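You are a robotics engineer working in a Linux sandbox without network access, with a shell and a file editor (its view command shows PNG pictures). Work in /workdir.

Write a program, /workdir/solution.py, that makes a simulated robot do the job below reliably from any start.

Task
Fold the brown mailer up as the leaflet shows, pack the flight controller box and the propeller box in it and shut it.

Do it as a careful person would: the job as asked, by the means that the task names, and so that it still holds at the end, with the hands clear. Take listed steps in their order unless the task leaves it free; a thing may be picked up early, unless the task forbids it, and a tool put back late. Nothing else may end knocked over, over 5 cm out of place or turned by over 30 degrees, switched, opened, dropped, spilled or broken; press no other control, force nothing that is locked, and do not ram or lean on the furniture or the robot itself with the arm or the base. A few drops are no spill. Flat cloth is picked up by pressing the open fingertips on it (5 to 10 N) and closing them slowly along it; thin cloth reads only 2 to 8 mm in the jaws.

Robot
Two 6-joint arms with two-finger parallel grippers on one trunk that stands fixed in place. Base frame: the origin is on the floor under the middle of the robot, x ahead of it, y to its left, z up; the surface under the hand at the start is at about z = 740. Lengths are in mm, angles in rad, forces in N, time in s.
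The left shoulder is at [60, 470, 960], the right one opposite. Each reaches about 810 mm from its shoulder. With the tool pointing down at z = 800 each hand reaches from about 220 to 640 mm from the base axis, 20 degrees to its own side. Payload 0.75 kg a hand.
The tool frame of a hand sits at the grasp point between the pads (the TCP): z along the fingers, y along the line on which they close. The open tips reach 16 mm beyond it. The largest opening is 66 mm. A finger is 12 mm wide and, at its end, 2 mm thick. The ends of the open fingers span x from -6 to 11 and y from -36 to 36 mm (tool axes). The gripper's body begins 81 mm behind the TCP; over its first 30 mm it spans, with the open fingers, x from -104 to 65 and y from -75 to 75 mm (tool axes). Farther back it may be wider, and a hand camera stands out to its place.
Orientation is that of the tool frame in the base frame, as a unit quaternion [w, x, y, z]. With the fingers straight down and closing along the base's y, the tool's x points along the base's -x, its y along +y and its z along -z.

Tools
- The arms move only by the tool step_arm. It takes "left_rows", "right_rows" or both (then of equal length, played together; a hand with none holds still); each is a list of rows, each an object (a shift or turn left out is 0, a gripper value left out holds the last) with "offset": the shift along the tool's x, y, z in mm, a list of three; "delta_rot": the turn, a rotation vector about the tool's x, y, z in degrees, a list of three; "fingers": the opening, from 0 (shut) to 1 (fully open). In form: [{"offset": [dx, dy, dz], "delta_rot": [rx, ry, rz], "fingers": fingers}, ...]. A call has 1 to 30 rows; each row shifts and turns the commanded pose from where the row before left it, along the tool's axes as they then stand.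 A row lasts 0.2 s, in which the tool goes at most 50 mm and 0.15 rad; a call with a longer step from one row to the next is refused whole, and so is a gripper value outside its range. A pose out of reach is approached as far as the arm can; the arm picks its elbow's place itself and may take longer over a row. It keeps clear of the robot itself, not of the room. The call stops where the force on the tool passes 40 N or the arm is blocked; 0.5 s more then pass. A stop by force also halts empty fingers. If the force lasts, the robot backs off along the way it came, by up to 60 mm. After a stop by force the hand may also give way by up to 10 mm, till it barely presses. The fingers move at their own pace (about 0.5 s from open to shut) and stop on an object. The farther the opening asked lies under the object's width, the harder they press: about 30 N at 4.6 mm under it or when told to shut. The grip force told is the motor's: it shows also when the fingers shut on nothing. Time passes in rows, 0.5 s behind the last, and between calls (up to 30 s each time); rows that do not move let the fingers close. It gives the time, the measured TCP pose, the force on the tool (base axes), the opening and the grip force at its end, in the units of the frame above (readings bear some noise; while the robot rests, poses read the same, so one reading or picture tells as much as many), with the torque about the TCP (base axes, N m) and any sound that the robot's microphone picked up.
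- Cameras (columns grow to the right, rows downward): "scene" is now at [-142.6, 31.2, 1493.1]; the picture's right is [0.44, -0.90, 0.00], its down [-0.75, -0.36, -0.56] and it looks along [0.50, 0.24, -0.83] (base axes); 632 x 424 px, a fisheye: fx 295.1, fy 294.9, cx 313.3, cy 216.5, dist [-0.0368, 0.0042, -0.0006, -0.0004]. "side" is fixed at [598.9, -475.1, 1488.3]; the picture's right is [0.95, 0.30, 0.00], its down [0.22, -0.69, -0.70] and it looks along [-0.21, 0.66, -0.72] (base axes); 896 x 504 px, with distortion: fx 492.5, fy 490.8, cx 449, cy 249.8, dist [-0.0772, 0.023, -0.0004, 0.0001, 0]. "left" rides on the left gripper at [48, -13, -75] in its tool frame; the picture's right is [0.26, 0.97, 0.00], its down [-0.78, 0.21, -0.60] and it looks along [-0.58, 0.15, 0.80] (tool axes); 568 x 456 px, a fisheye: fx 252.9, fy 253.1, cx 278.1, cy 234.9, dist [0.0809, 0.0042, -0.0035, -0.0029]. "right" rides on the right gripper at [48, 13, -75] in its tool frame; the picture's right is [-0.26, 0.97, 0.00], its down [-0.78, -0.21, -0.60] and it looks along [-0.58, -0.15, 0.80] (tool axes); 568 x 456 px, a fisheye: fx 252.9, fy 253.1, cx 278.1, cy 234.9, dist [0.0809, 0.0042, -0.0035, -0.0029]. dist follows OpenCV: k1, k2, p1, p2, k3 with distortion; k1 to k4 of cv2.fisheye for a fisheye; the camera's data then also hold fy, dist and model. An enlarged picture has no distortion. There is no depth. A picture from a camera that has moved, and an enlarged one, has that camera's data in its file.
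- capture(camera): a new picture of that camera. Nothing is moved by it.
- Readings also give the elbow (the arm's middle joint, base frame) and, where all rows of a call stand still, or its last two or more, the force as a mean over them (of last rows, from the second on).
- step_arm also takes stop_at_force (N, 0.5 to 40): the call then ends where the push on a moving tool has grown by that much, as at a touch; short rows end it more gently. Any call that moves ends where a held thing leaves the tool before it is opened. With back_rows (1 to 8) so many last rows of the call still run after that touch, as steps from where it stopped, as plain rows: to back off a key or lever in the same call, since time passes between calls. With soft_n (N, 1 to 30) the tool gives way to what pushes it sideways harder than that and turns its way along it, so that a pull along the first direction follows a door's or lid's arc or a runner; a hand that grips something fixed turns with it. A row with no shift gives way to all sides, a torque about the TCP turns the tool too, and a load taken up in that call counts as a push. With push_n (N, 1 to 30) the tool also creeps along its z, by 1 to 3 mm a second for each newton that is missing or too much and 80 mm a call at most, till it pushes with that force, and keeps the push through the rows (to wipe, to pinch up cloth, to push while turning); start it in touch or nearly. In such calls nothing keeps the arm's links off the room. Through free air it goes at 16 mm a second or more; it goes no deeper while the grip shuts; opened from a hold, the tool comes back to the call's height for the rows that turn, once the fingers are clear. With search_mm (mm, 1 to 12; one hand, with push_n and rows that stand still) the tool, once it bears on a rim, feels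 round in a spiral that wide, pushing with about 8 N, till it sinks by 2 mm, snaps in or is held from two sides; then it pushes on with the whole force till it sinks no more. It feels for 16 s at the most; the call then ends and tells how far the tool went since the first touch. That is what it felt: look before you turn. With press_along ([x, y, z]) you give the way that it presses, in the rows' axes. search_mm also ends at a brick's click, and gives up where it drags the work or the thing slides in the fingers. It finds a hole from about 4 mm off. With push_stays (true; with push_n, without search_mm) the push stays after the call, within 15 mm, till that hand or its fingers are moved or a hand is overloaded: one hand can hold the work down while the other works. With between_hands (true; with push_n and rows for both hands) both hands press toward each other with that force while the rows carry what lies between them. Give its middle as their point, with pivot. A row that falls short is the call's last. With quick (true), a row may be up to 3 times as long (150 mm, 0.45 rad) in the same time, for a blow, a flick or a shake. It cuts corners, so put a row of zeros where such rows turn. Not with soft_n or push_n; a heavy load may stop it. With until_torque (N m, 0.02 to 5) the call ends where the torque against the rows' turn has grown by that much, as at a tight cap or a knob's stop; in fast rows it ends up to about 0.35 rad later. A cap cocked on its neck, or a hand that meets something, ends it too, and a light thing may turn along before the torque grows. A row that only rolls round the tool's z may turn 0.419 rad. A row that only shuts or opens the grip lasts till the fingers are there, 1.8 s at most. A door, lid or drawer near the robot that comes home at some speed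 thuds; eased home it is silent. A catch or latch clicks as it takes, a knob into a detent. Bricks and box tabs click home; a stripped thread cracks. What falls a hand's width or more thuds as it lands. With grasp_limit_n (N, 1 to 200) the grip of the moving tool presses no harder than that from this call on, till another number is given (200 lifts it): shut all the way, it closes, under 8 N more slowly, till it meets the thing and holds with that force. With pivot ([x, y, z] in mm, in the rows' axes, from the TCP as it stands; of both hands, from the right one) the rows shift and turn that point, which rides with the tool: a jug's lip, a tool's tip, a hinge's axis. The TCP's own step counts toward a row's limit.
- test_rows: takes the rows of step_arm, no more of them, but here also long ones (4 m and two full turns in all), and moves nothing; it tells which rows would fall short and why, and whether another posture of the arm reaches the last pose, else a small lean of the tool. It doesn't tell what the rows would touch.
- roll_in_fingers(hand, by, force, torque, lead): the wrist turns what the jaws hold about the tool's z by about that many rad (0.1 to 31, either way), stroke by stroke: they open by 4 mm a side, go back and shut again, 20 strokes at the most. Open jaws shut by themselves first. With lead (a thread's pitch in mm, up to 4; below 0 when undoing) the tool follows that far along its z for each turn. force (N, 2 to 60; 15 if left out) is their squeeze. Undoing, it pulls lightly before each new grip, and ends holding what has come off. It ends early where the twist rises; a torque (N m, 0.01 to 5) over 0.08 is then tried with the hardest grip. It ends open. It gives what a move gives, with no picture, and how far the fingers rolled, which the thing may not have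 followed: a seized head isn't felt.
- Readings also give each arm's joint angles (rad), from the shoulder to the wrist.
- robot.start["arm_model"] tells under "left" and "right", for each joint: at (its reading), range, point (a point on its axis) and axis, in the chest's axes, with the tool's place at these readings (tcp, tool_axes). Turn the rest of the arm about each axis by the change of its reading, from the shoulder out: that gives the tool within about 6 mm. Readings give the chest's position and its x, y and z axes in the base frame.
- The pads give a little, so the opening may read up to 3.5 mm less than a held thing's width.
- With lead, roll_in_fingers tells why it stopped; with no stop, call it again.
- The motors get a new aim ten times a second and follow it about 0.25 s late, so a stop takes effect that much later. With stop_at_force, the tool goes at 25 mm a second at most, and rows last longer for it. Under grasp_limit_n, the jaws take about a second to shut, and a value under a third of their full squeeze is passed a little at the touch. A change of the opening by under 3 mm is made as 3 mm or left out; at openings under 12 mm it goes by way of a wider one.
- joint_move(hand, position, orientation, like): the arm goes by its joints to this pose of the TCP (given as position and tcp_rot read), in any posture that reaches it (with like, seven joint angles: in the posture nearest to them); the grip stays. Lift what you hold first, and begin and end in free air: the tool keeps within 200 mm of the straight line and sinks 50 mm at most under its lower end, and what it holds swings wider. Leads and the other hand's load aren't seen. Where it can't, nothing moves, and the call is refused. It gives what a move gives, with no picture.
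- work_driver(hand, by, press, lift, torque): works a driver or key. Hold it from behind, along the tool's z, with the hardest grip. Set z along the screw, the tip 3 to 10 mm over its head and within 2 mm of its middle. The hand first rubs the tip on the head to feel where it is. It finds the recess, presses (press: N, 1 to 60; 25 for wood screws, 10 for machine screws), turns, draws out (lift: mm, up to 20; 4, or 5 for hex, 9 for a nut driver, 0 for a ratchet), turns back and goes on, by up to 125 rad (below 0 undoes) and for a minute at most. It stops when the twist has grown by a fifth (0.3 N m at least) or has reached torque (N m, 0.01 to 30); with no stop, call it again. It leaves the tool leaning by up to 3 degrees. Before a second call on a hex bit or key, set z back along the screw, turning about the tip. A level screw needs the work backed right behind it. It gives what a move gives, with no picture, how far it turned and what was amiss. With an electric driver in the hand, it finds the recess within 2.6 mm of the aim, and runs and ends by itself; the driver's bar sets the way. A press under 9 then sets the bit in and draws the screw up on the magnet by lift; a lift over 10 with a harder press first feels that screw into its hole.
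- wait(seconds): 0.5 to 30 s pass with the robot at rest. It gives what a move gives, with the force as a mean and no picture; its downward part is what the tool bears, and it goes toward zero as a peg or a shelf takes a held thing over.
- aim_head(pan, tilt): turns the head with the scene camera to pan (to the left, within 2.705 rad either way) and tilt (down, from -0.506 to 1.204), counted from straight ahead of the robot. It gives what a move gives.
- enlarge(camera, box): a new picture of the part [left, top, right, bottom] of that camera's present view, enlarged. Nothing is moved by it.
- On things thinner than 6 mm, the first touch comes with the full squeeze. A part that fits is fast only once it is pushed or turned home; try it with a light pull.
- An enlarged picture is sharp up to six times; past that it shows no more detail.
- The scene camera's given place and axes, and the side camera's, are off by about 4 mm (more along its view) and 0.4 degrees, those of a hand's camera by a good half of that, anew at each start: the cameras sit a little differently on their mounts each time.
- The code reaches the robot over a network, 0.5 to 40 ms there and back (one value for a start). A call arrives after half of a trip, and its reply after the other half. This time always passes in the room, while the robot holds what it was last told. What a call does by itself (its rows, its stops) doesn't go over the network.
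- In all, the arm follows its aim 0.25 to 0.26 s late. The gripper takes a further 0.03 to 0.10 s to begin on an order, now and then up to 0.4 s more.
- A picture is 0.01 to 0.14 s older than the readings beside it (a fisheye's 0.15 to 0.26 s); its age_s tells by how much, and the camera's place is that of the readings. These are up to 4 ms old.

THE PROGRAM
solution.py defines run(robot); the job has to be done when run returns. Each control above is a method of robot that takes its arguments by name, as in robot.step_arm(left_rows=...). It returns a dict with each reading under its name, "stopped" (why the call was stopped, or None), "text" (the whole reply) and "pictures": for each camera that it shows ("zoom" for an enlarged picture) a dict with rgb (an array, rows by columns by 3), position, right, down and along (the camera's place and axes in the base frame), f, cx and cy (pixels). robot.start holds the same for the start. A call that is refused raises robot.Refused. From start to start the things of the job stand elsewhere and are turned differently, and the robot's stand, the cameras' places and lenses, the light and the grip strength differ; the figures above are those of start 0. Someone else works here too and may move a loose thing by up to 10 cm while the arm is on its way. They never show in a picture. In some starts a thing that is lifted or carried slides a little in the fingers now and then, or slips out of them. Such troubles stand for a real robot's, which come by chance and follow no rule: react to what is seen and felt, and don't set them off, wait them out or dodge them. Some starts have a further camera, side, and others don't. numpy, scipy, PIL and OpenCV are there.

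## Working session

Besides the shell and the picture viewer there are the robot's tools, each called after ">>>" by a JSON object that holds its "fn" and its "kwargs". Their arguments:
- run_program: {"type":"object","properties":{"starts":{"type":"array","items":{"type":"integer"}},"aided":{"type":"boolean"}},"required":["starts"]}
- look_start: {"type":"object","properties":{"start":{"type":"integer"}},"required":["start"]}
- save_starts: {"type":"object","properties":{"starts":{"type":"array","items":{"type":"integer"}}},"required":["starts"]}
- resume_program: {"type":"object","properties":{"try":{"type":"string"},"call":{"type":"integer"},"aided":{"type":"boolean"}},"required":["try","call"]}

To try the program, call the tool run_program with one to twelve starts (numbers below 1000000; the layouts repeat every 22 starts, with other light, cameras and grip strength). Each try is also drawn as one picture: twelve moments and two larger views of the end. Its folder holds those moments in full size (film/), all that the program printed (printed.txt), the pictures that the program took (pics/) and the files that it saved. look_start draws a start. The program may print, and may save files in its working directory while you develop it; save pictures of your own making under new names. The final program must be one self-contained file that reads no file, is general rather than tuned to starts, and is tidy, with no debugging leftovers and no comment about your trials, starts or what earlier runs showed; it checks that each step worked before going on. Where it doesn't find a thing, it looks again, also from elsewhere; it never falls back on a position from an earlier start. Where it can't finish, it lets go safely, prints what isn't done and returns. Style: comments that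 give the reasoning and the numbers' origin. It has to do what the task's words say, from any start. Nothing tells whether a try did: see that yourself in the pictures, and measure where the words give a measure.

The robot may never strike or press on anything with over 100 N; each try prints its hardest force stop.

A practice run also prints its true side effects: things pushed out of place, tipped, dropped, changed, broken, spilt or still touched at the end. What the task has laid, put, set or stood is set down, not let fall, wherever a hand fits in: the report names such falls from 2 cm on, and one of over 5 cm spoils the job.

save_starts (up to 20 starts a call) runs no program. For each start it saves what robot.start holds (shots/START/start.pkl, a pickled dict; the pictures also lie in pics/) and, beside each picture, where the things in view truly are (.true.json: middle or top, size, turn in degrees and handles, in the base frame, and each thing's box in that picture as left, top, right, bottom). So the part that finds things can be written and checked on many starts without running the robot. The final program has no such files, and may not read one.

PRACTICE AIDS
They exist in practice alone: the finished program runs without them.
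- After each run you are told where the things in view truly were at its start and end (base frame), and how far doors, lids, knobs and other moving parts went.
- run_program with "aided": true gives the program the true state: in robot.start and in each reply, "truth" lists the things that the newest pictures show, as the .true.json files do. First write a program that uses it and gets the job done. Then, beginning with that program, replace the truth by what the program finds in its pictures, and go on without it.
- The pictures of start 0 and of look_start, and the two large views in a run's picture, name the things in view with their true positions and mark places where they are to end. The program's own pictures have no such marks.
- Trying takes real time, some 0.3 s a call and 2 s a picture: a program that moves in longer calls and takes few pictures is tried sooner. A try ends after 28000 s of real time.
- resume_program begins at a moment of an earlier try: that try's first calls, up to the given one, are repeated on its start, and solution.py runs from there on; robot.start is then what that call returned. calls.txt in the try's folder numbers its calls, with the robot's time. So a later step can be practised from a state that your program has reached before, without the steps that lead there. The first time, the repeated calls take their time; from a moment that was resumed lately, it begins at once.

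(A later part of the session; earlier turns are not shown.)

```bash
cd /workdir; wc -l src/*.py dev/*.py dev/*.sh; cat src/a_geom.py src/b_arm.py
```

```text
    71 src/a_geom.py
   217 src/b_arm.py
    95 src/c_card.py
   330 src/d_eyes.py
    66 src/d_find.py
   231 src/e_work.py
   274 src/f_fold.py
   197 src/f_pack.py
   141 src/g_lid.py
    26 dev/cam.py
    34 dev/dry.py
    28 dev/e1.py
    29 dev/e2.py
    34 dev/e3.py
    28 dev/e4.py
    65 dev/feas.py
    37 dev/flat.py
    19 dev/geo0.py
    16 dev/grip.py
    95 dev/h.py
    22 dev/id1.py
    19 dev/id2.py
    35 dev/id3.py
    21 dev/id4.py
    16 dev/id5.py
    36 dev/id6.py
    34 dev/id7.py
     9 dev/lay.py
    10 dev/lays.py
   134 dev/lib.py
    60 dev/lib2.py
    14 dev/mont.py
     8 dev/p1.py
    15 dev/p10.py
    22 dev/p11.py
    13 dev/p12.py
    31 dev/p13.py
    14 dev/p14.py
     8 dev/p15.py
     9 dev/p2.py
     5 dev/p3.py
    23 dev/p4.py
    14 dev/p5.py
     7 dev/p6.py
    33 dev/p7.py
    19 dev/p8.py
    24 dev/p9.py
    99 dev/plan.py
    18 dev/prim.py
    14 dev/q1.py
     7 dev/q2.py
    13 dev/q3.py
    19 dev/q4.py
    16 dev/q5.py
     7 dev/q6.py
     8 dev/q7.py
   153 dev/sim.py
     7 dev/sub.py
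     9 dev/t0.py
     3 dev/t1.py
    19 dev/t10.py
     3 dev/t2.py
    13 dev/t3.py
    11 dev/t4.py
     5 dev/t5.py
    22 dev/t6.py
    13 dev/t7.py
    26 dev/t8.py
     5 dev/t9.py
    26 dev/ts.py
    19 dev/v1.py
     9 dev/v2.py
    22 dev/v3.py
    18 dev/vt.py
    10 dev/x1.py
    21 dev/x2.py
     3 dev/b.sh
     3 dev/l.sh
     2 dev/mk.sh
     8 dev/r.sh
     4 dev/v.sh
  3323 total
import re
from collections import Counter, namedtuple

import numpy as np
import cv2
from scipy.ndimage import gaussian_filter, map_coordinates
from scipy.spatial.transform import Rotation

# ---------------------------------------------------------------------------------------------
# Small geometry helpers. Lengths are in mm; angles that describe the card or a hand's attitude
# are in degrees, joint angles in rad.
# ---------------------------------------------------------------------------------------------
X, Y, Z = np.eye(3)
TABLE = 740.0


class Trouble(Exception):
    """A step did not work and cannot be put right."""


class Snag(Trouble):
    """A step did not work this time. The hands draw back, and it is tried again."""


def vec(*numbers):
    return np.array(numbers, float)


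def unit(v):
    return v / np.linalg.norm(v)


def cos(degrees):
    return np.cos(np.radians(degrees))


def sin(degrees):
    return np.sin(np.radians(degrees))


def wrap(degrees):
    return (degrees + 180) % 360 - 180


def blend(at, table):
    """Linear interpolation in a table that maps numbers to tuples."""
    return tuple(np.interp(at, list(table), column) for column in zip(*table.values()))


def turn(rotvec):
    """Rotation matrix of a rotation vector in rad (Rodrigues)."""
    x, y, z = rotvec
    a = np.sqrt(x * x + y * y + z * z) + 1e-12
    k = np.array([[0, -z, y], [z, 0, -x], [-y, x, 0]]) / a
    return np.eye(3) + np.sin(a) * k + (1 - np.cos(a)) * k @ k


def about(axis, degrees):
    return turn(axis * np.radians(degrees))


def rotvec_of(matrix):
    return Rotation.from_matrix(matrix).as_rotvec()


def attitude(azimuth, lean, spin):
    """Tool axes for a hand whose body leans by `lean` from the vertical toward `azimuth`.
    Before it leans, its fingers point down and its camera lies toward `spin`."""
    upright = about(Z, spin) @ np.diag([1.0, -1.0, -1.0])
    return about(vec(-sin(azimuth), cos(azimuth), 0), lean) @ upright


# ---------------------------------------------------------------------------------------------
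# The arms. All poses are those of the point midway between the fingertips.
# ---------------------------------------------------------------------------------------------
TIP = 16.0                                  # fingertips beyond the TCP
OPEN = 66.0                                 # largest opening
UPPER_ARM, FOREARM, HAND = vec(60, 0, 300), 300.0, 200.0 + TIP   # from robot.start["arm_model"]
# Joints: waist, shoulder, elbow, forearm roll, wrist pitch, wrist spin. The elbow and the wrist
# pitch are kept bent one way, which makes the inverse kinematics unique.
JOINT_RANGE = np.array([[-3.0, 3.0], [-1.8, 1.205], [0.3, 3.08], [-3.0, 3.0], [0.12, 2.17], [-3.02, 3.02]])
# The joints are springs with friction, and they sag. These figures (N m/rad; mrad; mrad per N m
# of gravity torque) come from comparing commanded with read joint angles.
STIFFNESS = vec(58, 330, 180, 40, 110, 10)
DRAG, DRAG_UNDER_LOAD = vec(4.5, 0.3, 5.4, 2, 1.7, 3.8), vec(0, 1.4, 0.5, 0, 0, 0)
SAG = vec(0, 1.6, 1.7, 0, 5.8, 0)


class Pose:
    """A waypoint: fingertip place, tool axes, opening (None keeps it) and the force to exert."""

    def __init__(self, place, axes, gap=None, force=(0, 0, 0)):
        self.place, self.axes, self.gap = np.array(place, float), axes, gap
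        self.force = np.array(force, float)


class Arm:
    """Kinematics of one arm, its calibration, and what it has last been told."""

    def __init__(self, name, reading):
        self.name, self.side = name, (1 if name == "right" else -1)
        self.shoulder = vec(60, -470 * self.side, 960)
        self.zero = np.zeros(6)             # true joint angles less the read ones
        self.restart(reading)

    def chain(self, q):
        """Fingertip place, tool axes, Jacobian and gravity torques at the joint angles q."""
        waist = turn(Z * self.side * q[0])
        upper = waist @ turn(Y * q[1])
        elbow = self.shoulder + upper @ UPPER_ARM
        fore = upper @ turn(Y * q[2]) @ turn(Z * self.side * q[3])
        wrist = elbow + FOREARM * fore[:, 2]
        axes = fore @ turn(Y * q[4]) @ turn(Z * self.side * q[5])
        tip = wrist + HAND * axes[:, 2]
        spins = np.array([self.side * Z, waist[:, 1], waist[:, 1],
                          self.side * fore[:, 2], fore[:, 1], self.side * axes[:, 2]])
        pivots = np.array([self.shoulder, self.shoulder, elbow, wrist, wrist, wrist])
        jacobian = np.hstack([np.cross(spins, tip - pivots), spins]).T
        lifts = np.cross(spins, Z)
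        torque = np.zeros(6)
        for joints, place, weight in ((2, elbow, 4), (3, wrist, 8), (6, wrist + 100 * axes[:, 2], 9)):
            torque[:joints] += weight * np.sum(lifts * (place - pivots), axis=1)[:joints] / 1000
        return tip, axes, jacobian, torque

    def solve(self, place, axes):
        """Joint angles that give this pose, or None if it is too far off."""
        d = place - HAND * axes[:, 2] - self.shoulder
        upper, crook = np.linalg.norm(UPPER_ARM), np.arctan2(UPPER_ARM[0], UPPER_ARM[2])
        c = (d @ d - upper ** 2 - FOREARM ** 2) / (2 * upper * FOREARM)
        if abs(c) > 1:
            return None
        bend, waist = np.arccos(c), np.arctan2(d[1], d[0])
        shoulder = (np.arctan2(np.hypot(d[0], d[1]), d[2]) - crook
                    - np.arctan2(FOREARM * np.sin(bend), upper + FOREARM * c))
        m = (turn(Z * waist) @ turn(Y * (shoulder + bend + crook))).T @ axes
        return vec(self.side * waist, shoulder, bend + crook, self.side * np.arctan2(m[1, 2], m[0, 2]),
                   np.arccos(np.clip(m[2, 2], -1, 1)), self.side * np.arctan2(m[2, 1], -m[2, 0]))

    def joints_for(self, place, axes, margin=0.0):
        """Joint readings that put the hand truly at this pose, or None if it is out of reach."""
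        q = self.solve(place, axes)
        if q is None:
            return None
        q = q - self.zero
        inside = np.all(q > JOINT_RANGE[:, 0] + margin) and np.all(q < JOINT_RANGE[:, 1] - margin)
        return q if inside else None

    def read_pose(self, reading):
        w, x, y, z = reading[self.name + "_tcp_rot"]
        axes = Rotation.from_quat([x, y, z, w]).as_matrix()
        return np.array(reading[self.name + "_position"]) + TIP * axes[:, 2], axes

    def read_joints(self, reading):
        """The joint angles, refined by the pose reading, which is given with more digits."""
        q = np.delete(reading[self.name + "_joint angles"], 2)
        place, axes = self.read_pose(reading)
        tip, tool, jacobian, _ = self.chain(q)
        miss = np.r_[place - tip, 200 * rotvec_of(axes @ tool.T)]
        jacobian = jacobian * vec(1, 1, 1, 200, 200, 200)[:, None]
        return q + np.linalg.solve(jacobian.T @ jacobian + 400 * np.eye(6), jacobian.T @ miss)

    def true_pose(self, q):
        return self.chain(q + self.zero)[:2]

    def restart(self, reading):
        """Take the hand's present pose as the one that it was told to go to."""
        self.q, self.play, self.force = self.read_joints(reading), np.zeros(6), np.zeros(3)
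        self.command = self.read_pose(reading)

    def aim(self):
        """The pose to command so that the soft joints come to rest at self.q and push with self.force."""
        _, _, jacobian, torque = self.chain(self.q)
        lead = (DRAG + DRAG_UNDER_LOAD * np.abs(torque)) * self.play - SAG * torque
        lead = lead + jacobian[:3].T @ self.force / STIFFNESS
        return self.chain(self.q + lead / 1000)[:2]

    def row_to(self, q, force, gap):
        """The row of step_arm that takes the hand on to the joint angles q."""
        # A joint's friction turns round as soon as it is driven 2 mrad the other way.
        drive = q - self.q + self.chain(q)[2][:3].T @ (force - self.force) / STIFFNESS / 1000
        self.q, self.force, self.play = q, force, np.clip(self.play + drive / 0.002, -1, 1)
        (from_place, from_axes), (place, axes) = self.command, self.aim()
        self.command = place, axes
        shift = place - TIP * axes[:, 2] - from_place + TIP * from_axes[:, 2]
        row = {"offset": (from_axes.T @ shift).tolist(),
               "delta_rot": np.degrees(rotvec_of(from_axes.T @ axes)).tolist()}
        if gap is not None:
            row["fingers"] = float(np.clip(gap / OPEN, 0, 1))
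        return row

    def trim(self, reading):
        """In free air, what the hand is off its aim is an error in our record of the command."""
        place, axes = self.read_pose(reading)
        want_place, want_axes = self.chain(self.q)[:2]
        slip = axes @ want_axes.T
        self.command = place + slip @ (self.command[0] - want_place), slip @ self.command[1]
        self.q = self.read_joints(reading)

    def way_to(self, pose, shares):
        """Joint angles along a straight line to the pose. In a large turn the tool's attitude follows
        the joints, so that none of them is wound past its stop."""
        start, start_axes = self.true_pose(self.q)
        end = self.joints_for(pose.place, pose.axes)
        swing = rotvec_of(pose.axes @ start_axes.T)
        way = []
        for share in shares if end is not None else ():
            between = self.q + share * (end - self.q)
            by_joints = np.abs(end - self.q)[3:].max() > 0.8
            axes = self.true_pose(between)[1] if by_joints else turn(share * swing) @ start_axes
            q = self.joints_for(start + share * (pose.place - start), axes)
            way.append(q if q is not None else between)
        if not way:
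            raise Snag(f"the {self.name} hand cannot reach {np.round(pose.place)}")
        return way


class Hands:
    """Moves both arms along waypoints that are given in the base frame."""

    def __init__(self, robot):
        self.robot, self.reading, self.clicks = robot, robot.start, 0
        self.left, self.right = Arm("left", robot.start), Arm("right", robot.start)

    def other(self, arm):
        return self.left if arm is self.right else self.right

    def where(self, arm):
        """The true pose of the hand, from the last reading."""
        return arm.true_pose(arm.read_joints(self.reading))

    def gap(self, arm):
        return self.reading[arm.name + "_finger_gap"]

    def grip(self, arm):
        return self.reading[arm.name + "_finger_force"]

    def wait(self, seconds):
        self.reading = self.robot.wait(seconds=seconds)

    def move(self, paths, step=32.0, trim=(), again=3, **options):
        """paths maps arms to lists of waypoints, which the arms pass in step with each other; step is
        the travel per row (0.2 s). The arms in trim end in free air."""
        for arm, path in paths.items():     # nothing is to move unless all of it can be done
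            for pose in path:
                arm.way_to(pose, [1])
        rows, heading_for = {arm: [] for arm in paths}, []
        for k in range(max(map(len, paths.values()))):
            goals = {arm: path[min(k, len(path) - 1)] for arm, path in paths.items()}
            count = max(self.rows_needed(arm, goal, step) for arm, goal in goals.items())
            shares = np.arange(1, count + 1) / count
            heading_for += [k] * count
            for arm, goal in goals.items():
                before = arm.force
                for share, q in zip(shares, arm.way_to(goal, shares)):
                    rows[arm].append(arm.row_to(q, before + share * (goal.force - before), goal.gap))
        for first in range(0, len(heading_for), 30):    # a call takes 30 rows
            part = {arm.name + "_rows": rows[arm][first:first + 30] for arm in rows}
            self.reading = self.robot.step_arm(**part, **options)
            self.clicks += sum(line.count("click") for line in re.findall(r"heard:.*", self.reading["text"]))
            why = self.reading["stopped"]
            if why:
                # After a stop, both arms are told to stay where they are, so a holding hand goes slack.
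                holding = {arm: [Pose(*arm.true_pose(arm.q), force=arm.force)]
                           for arm in (self.left, self.right) if arm not in paths and arm.force.any()}
                self.left.restart(self.reading)
                self.right.restart(self.reading)
                if "left the tool" not in why or not again:
                    raise Snag(why)
                # Card that merely passes between the fingers is taken for a thing that was let slip.
                if holding:
                    self.move(holding)
                k = heading_for[min(first + int(re.search(r"row (\d+)", why)[1]), len(heading_for)) - 1]
                rest = {arm: path[min(k, len(path) - 1):] for arm, path in paths.items()}
                return self.move(rest, step, trim, again - 1, **options)
        for arm in trim:
            arm.trim(self.reading)

    @staticmethod
    def rows_needed(arm, goal, step):
        """Rows of at most `step` mm, 0.11 rad and 5 N leave room for the lead within a row's limits.
        No joint turns more than 0.2 rad in a row, so that the robot keeps the posture that we reckon with."""
        way = [arm.q] + arm.way_to(goal, np.arange(1, 9) / 8)
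        poses = [arm.chain(q)[:2] for q in way]
        need = max(np.linalg.norm(goal.force - arm.force) / 5, 8 * np.abs(np.diff(way, axis=0)).max() / 0.2)
        for (p0, r0), (p1, r1) in zip(poses, poses[1:]):
            need = max(need, 8 * np.linalg.norm(p1 - p0) / step, 8 * np.linalg.norm(rotvec_of(r1 @ r0.T)) / 0.11)
        return max(1, int(np.ceil(need - 0.05)))
```

```bash
cd /workdir; cat src/c_card.py src/d_eyes.py
```

```text
# ---------------------------------------------------------------------------------------------
# The mailer. Its frame has the origin on the table under the middle of the base, x to the right,
# y toward the lid and z up. The outlines were measured in enlarged pictures of the flat blank.
# ---------------------------------------------------------------------------------------------
CARD = 2.8                                  # thickness; the creases lie in its middle
WALL_Y, EAR_X, SIDE_X, WING_X = 56.5, 90.0, 93.3, 82.3     # creases on the flat blank
LID_Y, FLAP_Y, TOP_X, INNER_X = 119.4, 229.0, 156.4, 163.1
EAR_END, INNER_END, WING_END, FLAP_END = 142.5, 224.0, 136.0, 286.0
HEIGHT = LID_Y - WALL_Y


class Panel:
    """A flat piece of the blank: the panel that it hangs on, its crease and its outline."""

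    def __init__(self, parent, crease_at, outward, outline):
        self.parent, self.pivot = parent, vec(*crease_at, CARD / 2)
        self.axis = np.cross(vec(*outward, 0), Z)       # a positive turn folds it up and inward
        self.outline = np.array(outline, float)


def blank():
    def mirrored(half):
        return half + [(-x, y) for x, y in reversed(half)]

    panels = {
        "base": Panel(None, (0, 0), (0, 0), mirrored([(SIDE_X, -WALL_Y), (SIDE_X, WALL_Y)])),
        "front": Panel("base", (0, -WALL_Y), (0, -1), mirrored(
            [(3, -109.9), (7, -112.4), (10, -LID_Y), (EAR_X, -LID_Y), (EAR_X, -WALL_Y)])),
        "back": Panel("base", (0, WALL_Y), (0, 1), mirrored([(EAR_X, WALL_Y), (EAR_X, LID_Y)])),
        "lid": Panel("back", (0, LID_Y), (0, 1), mirrored([(WING_X, LID_Y), (WING_X, FLAP_Y)])),
        "flap": Panel("lid", (0, FLAP_Y), (0, 1), mirrored(
            [(77.5, FLAP_Y), (77.5, 262), (75.7, 271), (70.5, 279), (62.7, 284), (53.5, FLAP_END)])),
    }
    ear = [(EAR_X, 59.8), (138.5, 59.8), (EAR_END, 64), (EAR_END, 101.7), (117, 115.8), (EAR_X, 117.5)]
    inner = [(INNER_X, 54), (INNER_END, 51.2), (INNER_END, 40), (227.3, 38), (227.3, 20), (INNER_END, 18.5)]
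    wing = [(WING_X, 122.5), (92, 124), (102, 129.5), (115, 141), (127, 155), (WING_END, 168.5),
            (WING_END, 203.5), (WING_X, 222.5)]
    for side, s in (("left", -1), ("right", 1)):
        def add(name, parent, x, outline):
            panels[f"{side} {name}"] = Panel(parent, (s * x, 0), (s, 0), [(s * u, v) for u, v in outline])

        add("front ear", "front", EAR_X, [(x, -y) for x, y in ear])
        add("back ear", "back", EAR_X, ear)
        add("outer", "base", SIDE_X, [(SIDE_X, -58), (TOP_X, -58), (TOP_X, 58), (SIDE_X, 58)])
        add("top", side + " outer", TOP_X, [(TOP_X, -54.2), (INNER_X, -54.2), (INNER_X, 54.2), (TOP_X, 54.2)])
        add("inner", side + " top", INNER_X, inner + [(x, -y) for x, y in reversed(inner)])
        add("wing", "lid", WING_X, wing)
    return panels


PANELS = blank()
CREASES = [name for name in PANELS if name != "base"]


def carried_by(name):
    return [name] + [far for child in CREASES if PANELS[child].parent == name for far in carried_by(child)]


CARRIED = {name: carried_by(name) for name in CREASES}      # the panels that turn with each crease


class Mailer:
    """Where the mailer lies and how far each crease is folded."""

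    def __init__(self, x, y, heading, angles=None):
        self.origin, self.heading = vec(x, y, TABLE), heading   # heading: where its x axis points
        self.angles = dict.fromkeys(CREASES, 0.0) | (angles or {})

    @property
    def axes(self):
        return about(Z, self.heading)

    def local(self, place):
        return self.axes.T @ (place - self.origin)

    def pose(self, place, axes, gap=None, force=(0, 0, 0)):
        """A waypoint that is given in the mailer's frame."""
        frame = self.axes
        return Pose(self.origin + frame @ place, frame @ axes, gap, frame @ np.array(force, float))

    def panel_frames(self):
        """For each panel the rotation and shift that take it from the flat blank to the base frame."""
        frames = {"base": (self.axes, self.origin)}
        for name in CREASES:
            panel = PANELS[name]
            rotation, shift = frames[panel.parent]
            fold = about(panel.axis, self.angles[name])
            frames[name] = rotation @ fold, shift + rotation @ (panel.pivot - fold @ panel.pivot)
        return frames

    def corners(self):
        """Each panel's outline in the base frame."""
        return {name: np.c_[PANELS[name].outline, np.full(len(PANELS[name].outline), CARD / 2)] @ rotation.T + shift
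                for name, (rotation, shift) in self.panel_frames().items()}

# ---------------------------------------------------------------------------------------------
# Seeing. The mailer's outline is fitted to the edges in the pictures. While the blank lies flat it
# also serves as a target that calibrates the joints and the cameras' mounts.
# ---------------------------------------------------------------------------------------------
# Spread of the unknowns: per arm six joint zeros and the camera's mount (shift, turn), then the
# head camera's mount. The joint zeros make up the "2 to 6 degrees" of the robot's description.
ARM_SPREAD = np.r_[0.03, 0.01, 0.01, 0.07, 0.03, 0.07, [2.5] * 3, [0.003] * 3]
SETUP_SPREAD = np.r_[ARM_SPREAD, ARM_SPREAD, [5.0] * 3, [0.007] * 3]
PICTURE_SPREAD = np.r_[[0.3] * 3, [0.001] * 3]          # what is left unexplained in a single picture


class View:
    """A picture with its lens, and the pose that its camera truly had."""

    def __init__(self, picture, arm=None, reading=None):
        self.picture, self.arm = picture, arm
        self.q = arm.read_joints(reading) if arm else None
        self.read_tool = arm.read_pose(reading) if arm else None
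        self.rgb = gaussian_filter(picture["rgb"].astype(np.float32), (0.7, 0.7, 0))
        self.warmth = self.rgb[..., 0] - self.rgb[..., 2]      # the card is orange, the room grey
        self.light = self.rgb.mean(axis=2)
        self.columns = slice(24, 30) if arm is None else slice(0, 12) if arm.side < 0 else slice(12, 24)

    def locate(self, setup, slack=np.zeros(6)):
        """Set the camera's pose; returns how it moves (shift, turn) with each unknown of the setup."""
        told = self.picture
        place, axes = np.array(told["position"]), np.array([told["right"], told["down"], told["along"]]).T
        own = setup[self.columns]
        if self.arm is None:
            place, axes, moves = place + own[:3], turn(own[3:]) @ axes, np.eye(6)
        else:
            read_tip, read_tool = self.read_tool
            tip, tool, jacobian, _ = self.arm.chain(self.q + own[:6])
            place = tip + tool @ (read_tool.T @ (place - read_tip) + own[6:9])
            axes = tool @ turn(own[9:]) @ read_tool.T @ axes
            jacobian[:3] += np.cross(jacobian[3:].T, place - tip).T
            moves = np.hstack([jacobian, np.kron(np.eye(2), tool)])
        self.place, self.axes = place + slack[:3], turn(slack[3:]) @ axes
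        return moves

    def project(self, points):
        told = self.picture
        x, y, z = np.moveaxis((points - self.place) @ self.axes, -1, 0)
        if told.get("model") == "fisheye":
            radius = np.hypot(x, y) + 1e-9
            angle = np.arctan2(radius, z)
            scale = angle * np.polyval(np.r_[told["dist"][::-1], 1], angle ** 2) / radius
        else:
            scale = 1 / np.maximum(z, 1e-3)
        return np.stack([told["cx"] + told["f"] * x * scale,
                         told["cy"] + told.get("fy", told["f"]) * y * scale], axis=-1)

    def shows(self, pixels, border=4):
        height, width = self.light.shape
        return np.all((pixels > border) & (pixels < vec(width, height) - 1 - border), axis=-1)

    @staticmethod
    def sample(image, pixels):
        return map_coordinates(image, [pixels[..., 1], pixels[..., 0]], order=1, mode="nearest")

    def from_above(self, corner, size, step):
        """The colours on a level plane as a map, rows along x and columns along y, from `corner` on."""
        cells = np.indices((int(size[0] / step), int(size[1] / step), 1))[..., 0]
        pixels = self.project(corner + step * np.moveaxis(cells, 0, -1))
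        colours = np.dstack([self.sample(self.rgb[..., k], pixels) for k in range(3)])
        return colours * self.shows(pixels, 0)[..., None]


def inside(outline, points, margin=0.0):
    """Which points lie within the outline's convex hull, or up to `margin` outside it."""
    hull = cv2.convexHull(outline.astype(np.float32))[:, 0]
    sides = np.roll(hull, -1, axis=0) - hull
    normals = np.c_[sides[:, 1], -sides[:, 0]] / np.linalg.norm(sides, axis=1)[:, None]
    return (points @ normals.T - np.sum(hull * normals, axis=1)).max(axis=-1) < margin


def rim_points(panel, spacing=5.0):
    """Points along a panel's outline on the flat blank, with the direction out of the panel at each."""
    points, normals = [], []
    corners = panel.outline
    sense = np.sign(cv2.contourArea(corners.astype(np.float32), oriented=True))
    for a, b in zip(corners, np.roll(corners, -1, axis=0)):
        count = int(np.linalg.norm(b - a) / spacing) if np.linalg.norm(b - a) > 8 else 0
        for share in (np.arange(count) + 0.5) / max(count, 1):
            points.append(vec(*(a + share * (b - a)), CARD / 2))
            normals.append(sense * np.cross(unit(vec(*(b - a), 0)), Z))
    return np.array(points), np.array(normals)


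RIMS = {name: rim_points(panel) for name, panel in PANELS.items()}


def depth_of_card(frames, eye, points):
    """For the ray from the eye through each point: at what multiple of that way it first meets card."""
    nearest = np.full(len(points), np.inf)
    for name, (rotation, shift) in frames.items():
        start, rays = (eye - shift) @ rotation, (points - eye) @ rotation
        share = (CARD / 2 - start[2]) / (rays[:, 2] + 1e-12)
        hit = (share > 0) & inside(PANELS[name].outline, start[:2] + share[:, None] * rays[:, :2], 0.3)
        nearest = np.where(hit, np.minimum(nearest, share), nearest)
    return nearest


class Edges:
    """The parts of the mailer's outline that a view should show, and where the picture has them."""

    def __init__(self, mailer, view, names=PANELS):
        frames = mailer.panel_frames()
        owner, points, outward, across = [], [], [], []
        for name in names:
            rotation, shift = frames[name]
            owner += [name] * len(RIMS[name][0])
            points.append(RIMS[name][0] @ rotation.T + shift)
            outward.append(RIMS[name][1] @ rotation.T)
            across.append(np.tile(rotation[:, 2], (len(points[-1]), 1)))
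        points, outward, across = map(np.vstack, (points, outward, across))
        # Of the two corners of a card's edge, the one that lies farther out is its silhouette.
        sight = points - view.place
        distance = np.linalg.norm(sight, axis=1)
        out = np.cross(np.cross(outward, across), sight)
        out *= (np.sign(np.sum(out * outward, axis=1)) / np.linalg.norm(out, axis=1))[:, None]
        points = points + across * np.sign(np.sum(out * across, axis=1))[:, None] * CARD / 2
        # An edge shows if what lies just beyond it is the room, or other card well behind it.
        beyond = (depth_of_card(frames, view.place, points + 2.5 * out) - 1) * distance
        hidden = (depth_of_card(frames, view.place, points - 1.0 * out) - 1) * distance < -12
        pixels = view.project(points)
        keep = (beyond > 12) & ~hidden & view.shows(pixels)
        self.view, self.owner = view, np.array(owner)[keep]
        self.points, self.pixels, self.on_card = points[keep], pixels[keep], np.isfinite(beyond[keep])
        along = view.project(self.points + np.cross(outward, across)[keep]) - self.pixels
        normals = np.c_[along[:, 1], -along[:, 0]] / np.linalg.norm(along, axis=1)[:, None]
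        outwards = np.sum(normals * (view.project(self.points + out[keep]) - self.pixels), axis=1)
        self.normals, self.scale = normals * np.sign(outwards)[:, None], np.abs(outwards)   # px per mm

    def contrast(self, reach):
        """Edge strength across each edge point, every half pixel up to `reach` pixels either way, and
        whether the robot, which is nearly black, is in the way there."""
        steps = np.arange(-reach - 3, reach + 3.01, 0.5)
        probes = self.pixels[:, None] + steps[None, :, None] * self.normals[:, None]
        warmth, light = View.sample(self.view.warmth, probes), View.sample(self.view.light, probes)
        strength = warmth[:, 4:-8] - warmth[:, 8:-4]
        strength[self.on_card] = 1.5 * np.abs(light[:, 4:-8] - light[:, 8:-4])[self.on_card]
        dark = np.minimum(light[:, 12:], light[:, :-12]) < 45
        return steps[6:-6], strength * ~dark, dark

    def search(self, reach_mm):
        """The offset in pixels of the best edge near each point, and whether there is one."""
        reach = np.clip(reach_mm * self.scale, 2.5, 40)
        steps, strength, _ = self.contrast(int(np.ceil(reach.max(initial=3))))
        nearness = np.maximum(0, 1 - 0.35 * (steps / reach[:, None]) ** 2) * (np.abs(steps) <= reach[:, None])
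        rows, best = np.arange(len(reach)), np.clip(np.argmax(strength * nearness, axis=1), 1, len(steps) - 2)
        before, peak, after = (strength[rows, best + k] for k in (-1, 0, 1))
        fine = np.clip((before - after) / np.minimum(before - 2 * peak + after, -1e-6), -2, 2) / 4
        return steps[best] + fine, (peak > 9) & (peak >= before) & (peak >= after)


def fit(mailer, views, setup, setup_weight, spread, reaches):
    """Least-squares fit of the mailer, and of the setup if its weight (inverse covariance) is given, to
    the edges in the views. spread is how far off each of x, y, heading and the creases may be at first.
    Returns the mailer, the setup, its new weight and the share of the outline that was found."""
    start = np.r_[setup, mailer.origin[:2], mailer.heading, [mailer.angles[c] for c in CREASES],
                  np.zeros(6 * len(views))]
    first_slack = len(start) - 6 * len(views)
    prior = np.diag(np.r_[np.full(30, 1e-7), spread, np.tile(PICTURE_SPREAD, len(views))] ** -2.0)
    if setup_weight is not None:
        prior[:30, :30] = setup_weight
    state = start.copy()
    for reach in reaches:
        mailer = Mailer(*state[30:33], dict(zip(CREASES, state[33:first_slack])))
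        frames, blocks, offsets, widths, tally = mailer.panel_frames(), [], [], [], []
        for k, view in enumerate(views):
            slack = slice(first_slack + 6 * k, first_slack + 6 * k + 6)
            moves = view.locate(state[:30], state[slack])
            edges = Edges(mailer, view)
            offset, found = edges.search(reach)
            # pull: how the edge moves across itself in the picture as its point moves in space
            pull = np.stack([np.sum((view.project(edges.points + 0.1 * axis) - edges.pixels) * edges.normals, axis=1)
                             for axis in (X, Y, Z)], axis=1) / 0.1
            block = np.zeros((len(pull), len(state)))
            block[:, slack] = -np.hstack([pull, np.cross(edges.points - view.place, pull)])
            block[:, view.columns] = block[:, slack] @ moves
            block[:, 30:32] = pull[:, :2]
            block[:, 32] = np.radians(np.cross(edges.points - mailer.origin, pull)[:, 2])
            for column, crease in enumerate(CREASES, 33):
                rotation, shift = frames[crease]
                lever = edges.points - (rotation @ PANELS[crease].pivot + shift)
                swing = np.radians(np.cross(lever, pull) @ (rotation @ PANELS[crease].axis))
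                block[:, column] = swing * np.isin(edges.owner, CARRIED[crease])
            blocks.append(block[found])
            offsets.append(offset[found])
            widths.append(np.maximum(0.6, reach * edges.scale[found] / 5))
            clear = ~edges.contrast(1)[2].any(axis=1) & ~edges.on_card
            tally.append((found & (np.abs(offset) < 1 + edges.scale))[clear])
        block, offset, width = np.vstack(blocks), np.concatenate(offsets), np.concatenate(widths)
        change = np.zeros(len(state))
        for _ in range(6):                  # Cauchy weights keep false edges from pulling
            weight = 1 / (width ** 2 + (offset - block @ change) ** 2) / 2
            normal = prior + (block.T * weight) @ block
            change = np.linalg.solve(normal, prior @ (start - state) + block.T @ (weight * offset))
        state = state + change
    mailer = Mailer(*state[30:33], dict(zip(CREASES, state[33:first_slack])))
    tally = np.concatenate(tally)
    return mailer, state[:30], np.linalg.inv(np.linalg.inv(normal)[:30, :30]), tally.sum() / (len(tally) + 10)


MAP_CORNER, MAP_SIZE, MAP_STEP = vec(-150, -450, TABLE + CARD), (1150, 1250), 4.0


def warmth_map(view):
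    """How orange the table looks from above, whatever the brightness, and where it is in sight."""
    colours = view.from_above(MAP_CORNER, MAP_SIZE, MAP_STEP)
    return (colours[..., 0] - colours[..., 2]) / (colours.sum(axis=2) + 30), colours.mean(axis=2) > 45


def spot(mailer, view, shades, headings):
    """A first guess at the mailer's place: where its silhouette best covers what is card-coloured."""
    (warmth, seen), (grey, orange), half = warmth_map(view), shades, 80
    card = (np.clip(2 * (warmth - grey) / (orange - grey) - 1, -1, 1) * seen).astype(np.float32)
    best = (-np.inf, None)
    for heading in headings:
        shape = np.zeros((2 * half + 1, 2 * half + 1), np.uint8)
        for corners in Mailer(*mailer.origin[:2], heading, mailer.angles).corners().values():
            rays = corners - view.place
            cells = (view.place + rays * (MAP_CORNER[2] - view.place[2]) / rays[:, 2:] - mailer.origin) / MAP_STEP + half
            cv2.fillPoly(shape, [np.round(cells[:, 1::-1]).astype(np.int32)], 1)
        pattern = 2.0 * shape - cv2.dilate(shape, np.ones((13, 13)))
        score = cv2.matchTemplate(card, pattern.astype(np.float32), cv2.TM_CCORR)
        if score.max() > best[0]:
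            cell = np.array(np.unravel_index(score.argmax(), score.shape))
            best = score.max(), Mailer(*(MAP_CORNER[:2] + MAP_STEP * (cell + half)), heading, mailer.angles)
    return best[1]


def scan(mailer, view, crease, angles):
    """Of these angles of one crease, the one at which the picture best shows the edges that go with it."""
    scores = []
    for angle in angles:
        edges = Edges(Mailer(*mailer.origin[:2], mailer.heading, mailer.angles | {crease: angle}), view)
        _, strength, dark = edges.contrast(2)
        scores.append(np.sum((np.minimum(strength.max(axis=1), 30) - 12) * ~dark.any(axis=1)))
    return angles[int(np.argmax(scores))]


class Eyes:
    """Takes pictures and keeps the calibration and the estimate of the mailer up to date."""

    def __init__(self, hands):
        self.hands, self.robot = hands, hands.robot
        self.setup, self.weight = np.zeros(30), np.diag(SETUP_SPREAD ** -2.0)
        self.mailer = self.shades = None
        self.fixed = set()                  # the creases that can no longer move
        # The head stays turned this way, so that its camera's error stays the same.
        self.robot.aim_head(pan=0.2, tilt=0.95)
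        hands.wait(1)
        self.wide = View(self.robot.capture(camera="scene")["pictures"]["scene"])

    def head_view(self, place, half):
        """An enlarged picture that reaches `half` mm to each side of a place."""
        self.wide.locate(self.setup)
        middle = self.wide.project(place)
        reach = half * self.wide.picture["f"] / np.linalg.norm(place - self.wide.place)
        size = self.wide.light.shape[::-1]
        box = np.r_[np.clip(middle - reach, 0, size), np.clip(middle + reach, 0, size)]
        view = View(self.robot.enlarge(camera="scene", box=[int(k) for k in box])["pictures"]["zoom"])
        view.locate(self.setup)
        return view

    def hand_view(self, arm):
        view = View(self.robot.capture(camera=arm.name)["pictures"][arm.name], arm, self.hands.reading)
        view.locate(self.setup)
        return view

    def find_blank(self):
        """Look for the flat blank all over the work area. Returns whether its outline was seen."""
        view = self.head_view(vec(400, 150, TABLE), 370)
        # The light may have any cast, so the table's and the card's colour are taken from the work area.
        warmth, seen = (image[95:190, 60:250] for image in warmth_map(view))
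        self.shades = np.percentile(warmth[seen], [25, 93])
        guess = spot(Mailer(370, 150, 0), view, self.shades, range(-180, 180, 3))
        self.mailer, _, _, share = fit(guess, [view], self.setup, self.weight,
                                       np.r_[20, 20, 5, np.full(len(CREASES), 0.01)], (12, 8, 5, 3, 2))
        self.mailer.angles = dict.fromkeys(CREASES, 0.0)
        return share > 0.35

    def calibrate(self, views):
        """Learn the setup from views of the flat blank. Returns whether they agreed with each other."""
        mailer, setup, weight, share = fit(self.mailer, views, self.setup, self.weight,
                                           np.r_[8, 8, 2, np.full(len(CREASES), 0.01)],
                                           (25, 16, 10, 6, 4, 2.5, 2))
        trace("calibrate", share, mailer.origin, mailer.heading, setup[:6] * 1e3, setup[12:18] * 1e3)
        if share > 0.55:
            self.mailer, self.setup, self.weight = Mailer(*mailer.origin[:2], mailer.heading), setup, weight
            self.hands.left.zero, self.hands.right.zero = setup[:6], setup[12:18]
        return share > 0.55

    def look(self, expected=None, view=None, within=180):
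        """See where the mailer lies now, for it may have slid or been moved, and how far the creases
        that have just been worked on are from the angles expected of them: `within` so many degrees."""
        expected = expected or {}
        known = self.mailer
        guess = Mailer(*known.origin[:2], known.heading, known.angles | expected)
        middle, half = (vec(0, 70, 0), 320) if guess.angles["back"] < 20 else (vec(0, 20, 60), 250)
        view = view or self.head_view(known.origin + known.axes @ middle, half)
        angles = np.arange(-45.5, 125, 4)
        mailer, share = self.match(guess, view, {c: angles[abs(angles - expected[c]) < within] for c in expected})
        trace("look", share, mailer.origin[:2], mailer.heading, ' '.join(f'{ab(c)}={a:.0f}' for c, a in mailer.angles.items() if abs(a) > 2.5), D.told())
        if share < 0.35:
            raise Snag("the mailer is not seen")
        self.mailer = mailer

    def match(self, guess, view, loose):
        """The best fit near the guess or anywhere else, with the share of the outline that bears it out.
        loose maps creases to the angles that they may have."""
        slack = [15 if c in loose else 4 if guess.angles[c] and c not in self.fixed else 1e-6 for c in CREASES]
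        placed = spot(guess, view, self.shades, guess.heading + np.arange(-45, 46, 3))
        results = []
        for mailer in (guess, placed):
            rough = fit(mailer, [view], self.setup, None, np.r_[20, 20, 5, np.full(len(CREASES), 1e-6)], (12, 8, 5))[0]
            mailer = Mailer(*rough.origin[:2], rough.heading, guess.angles)
            for crease, angles in loose.items():
                mailer.angles[crease] = scan(mailer, view, crease, angles)
            mailer, _, _, share = fit(mailer, [view], self.setup, None, np.r_[20, 20, 5, slack], (5, 3, 2))
            mailer.angles = {c: a if guess.angles[c] else 0.0 for c, a in mailer.angles.items()}
            results.append((mailer, share))
        return max(results, key=lambda result: result[1])

    def fix(self, angles):
        self.mailer.angles |= angles
        self.fixed |= set(angles)
```

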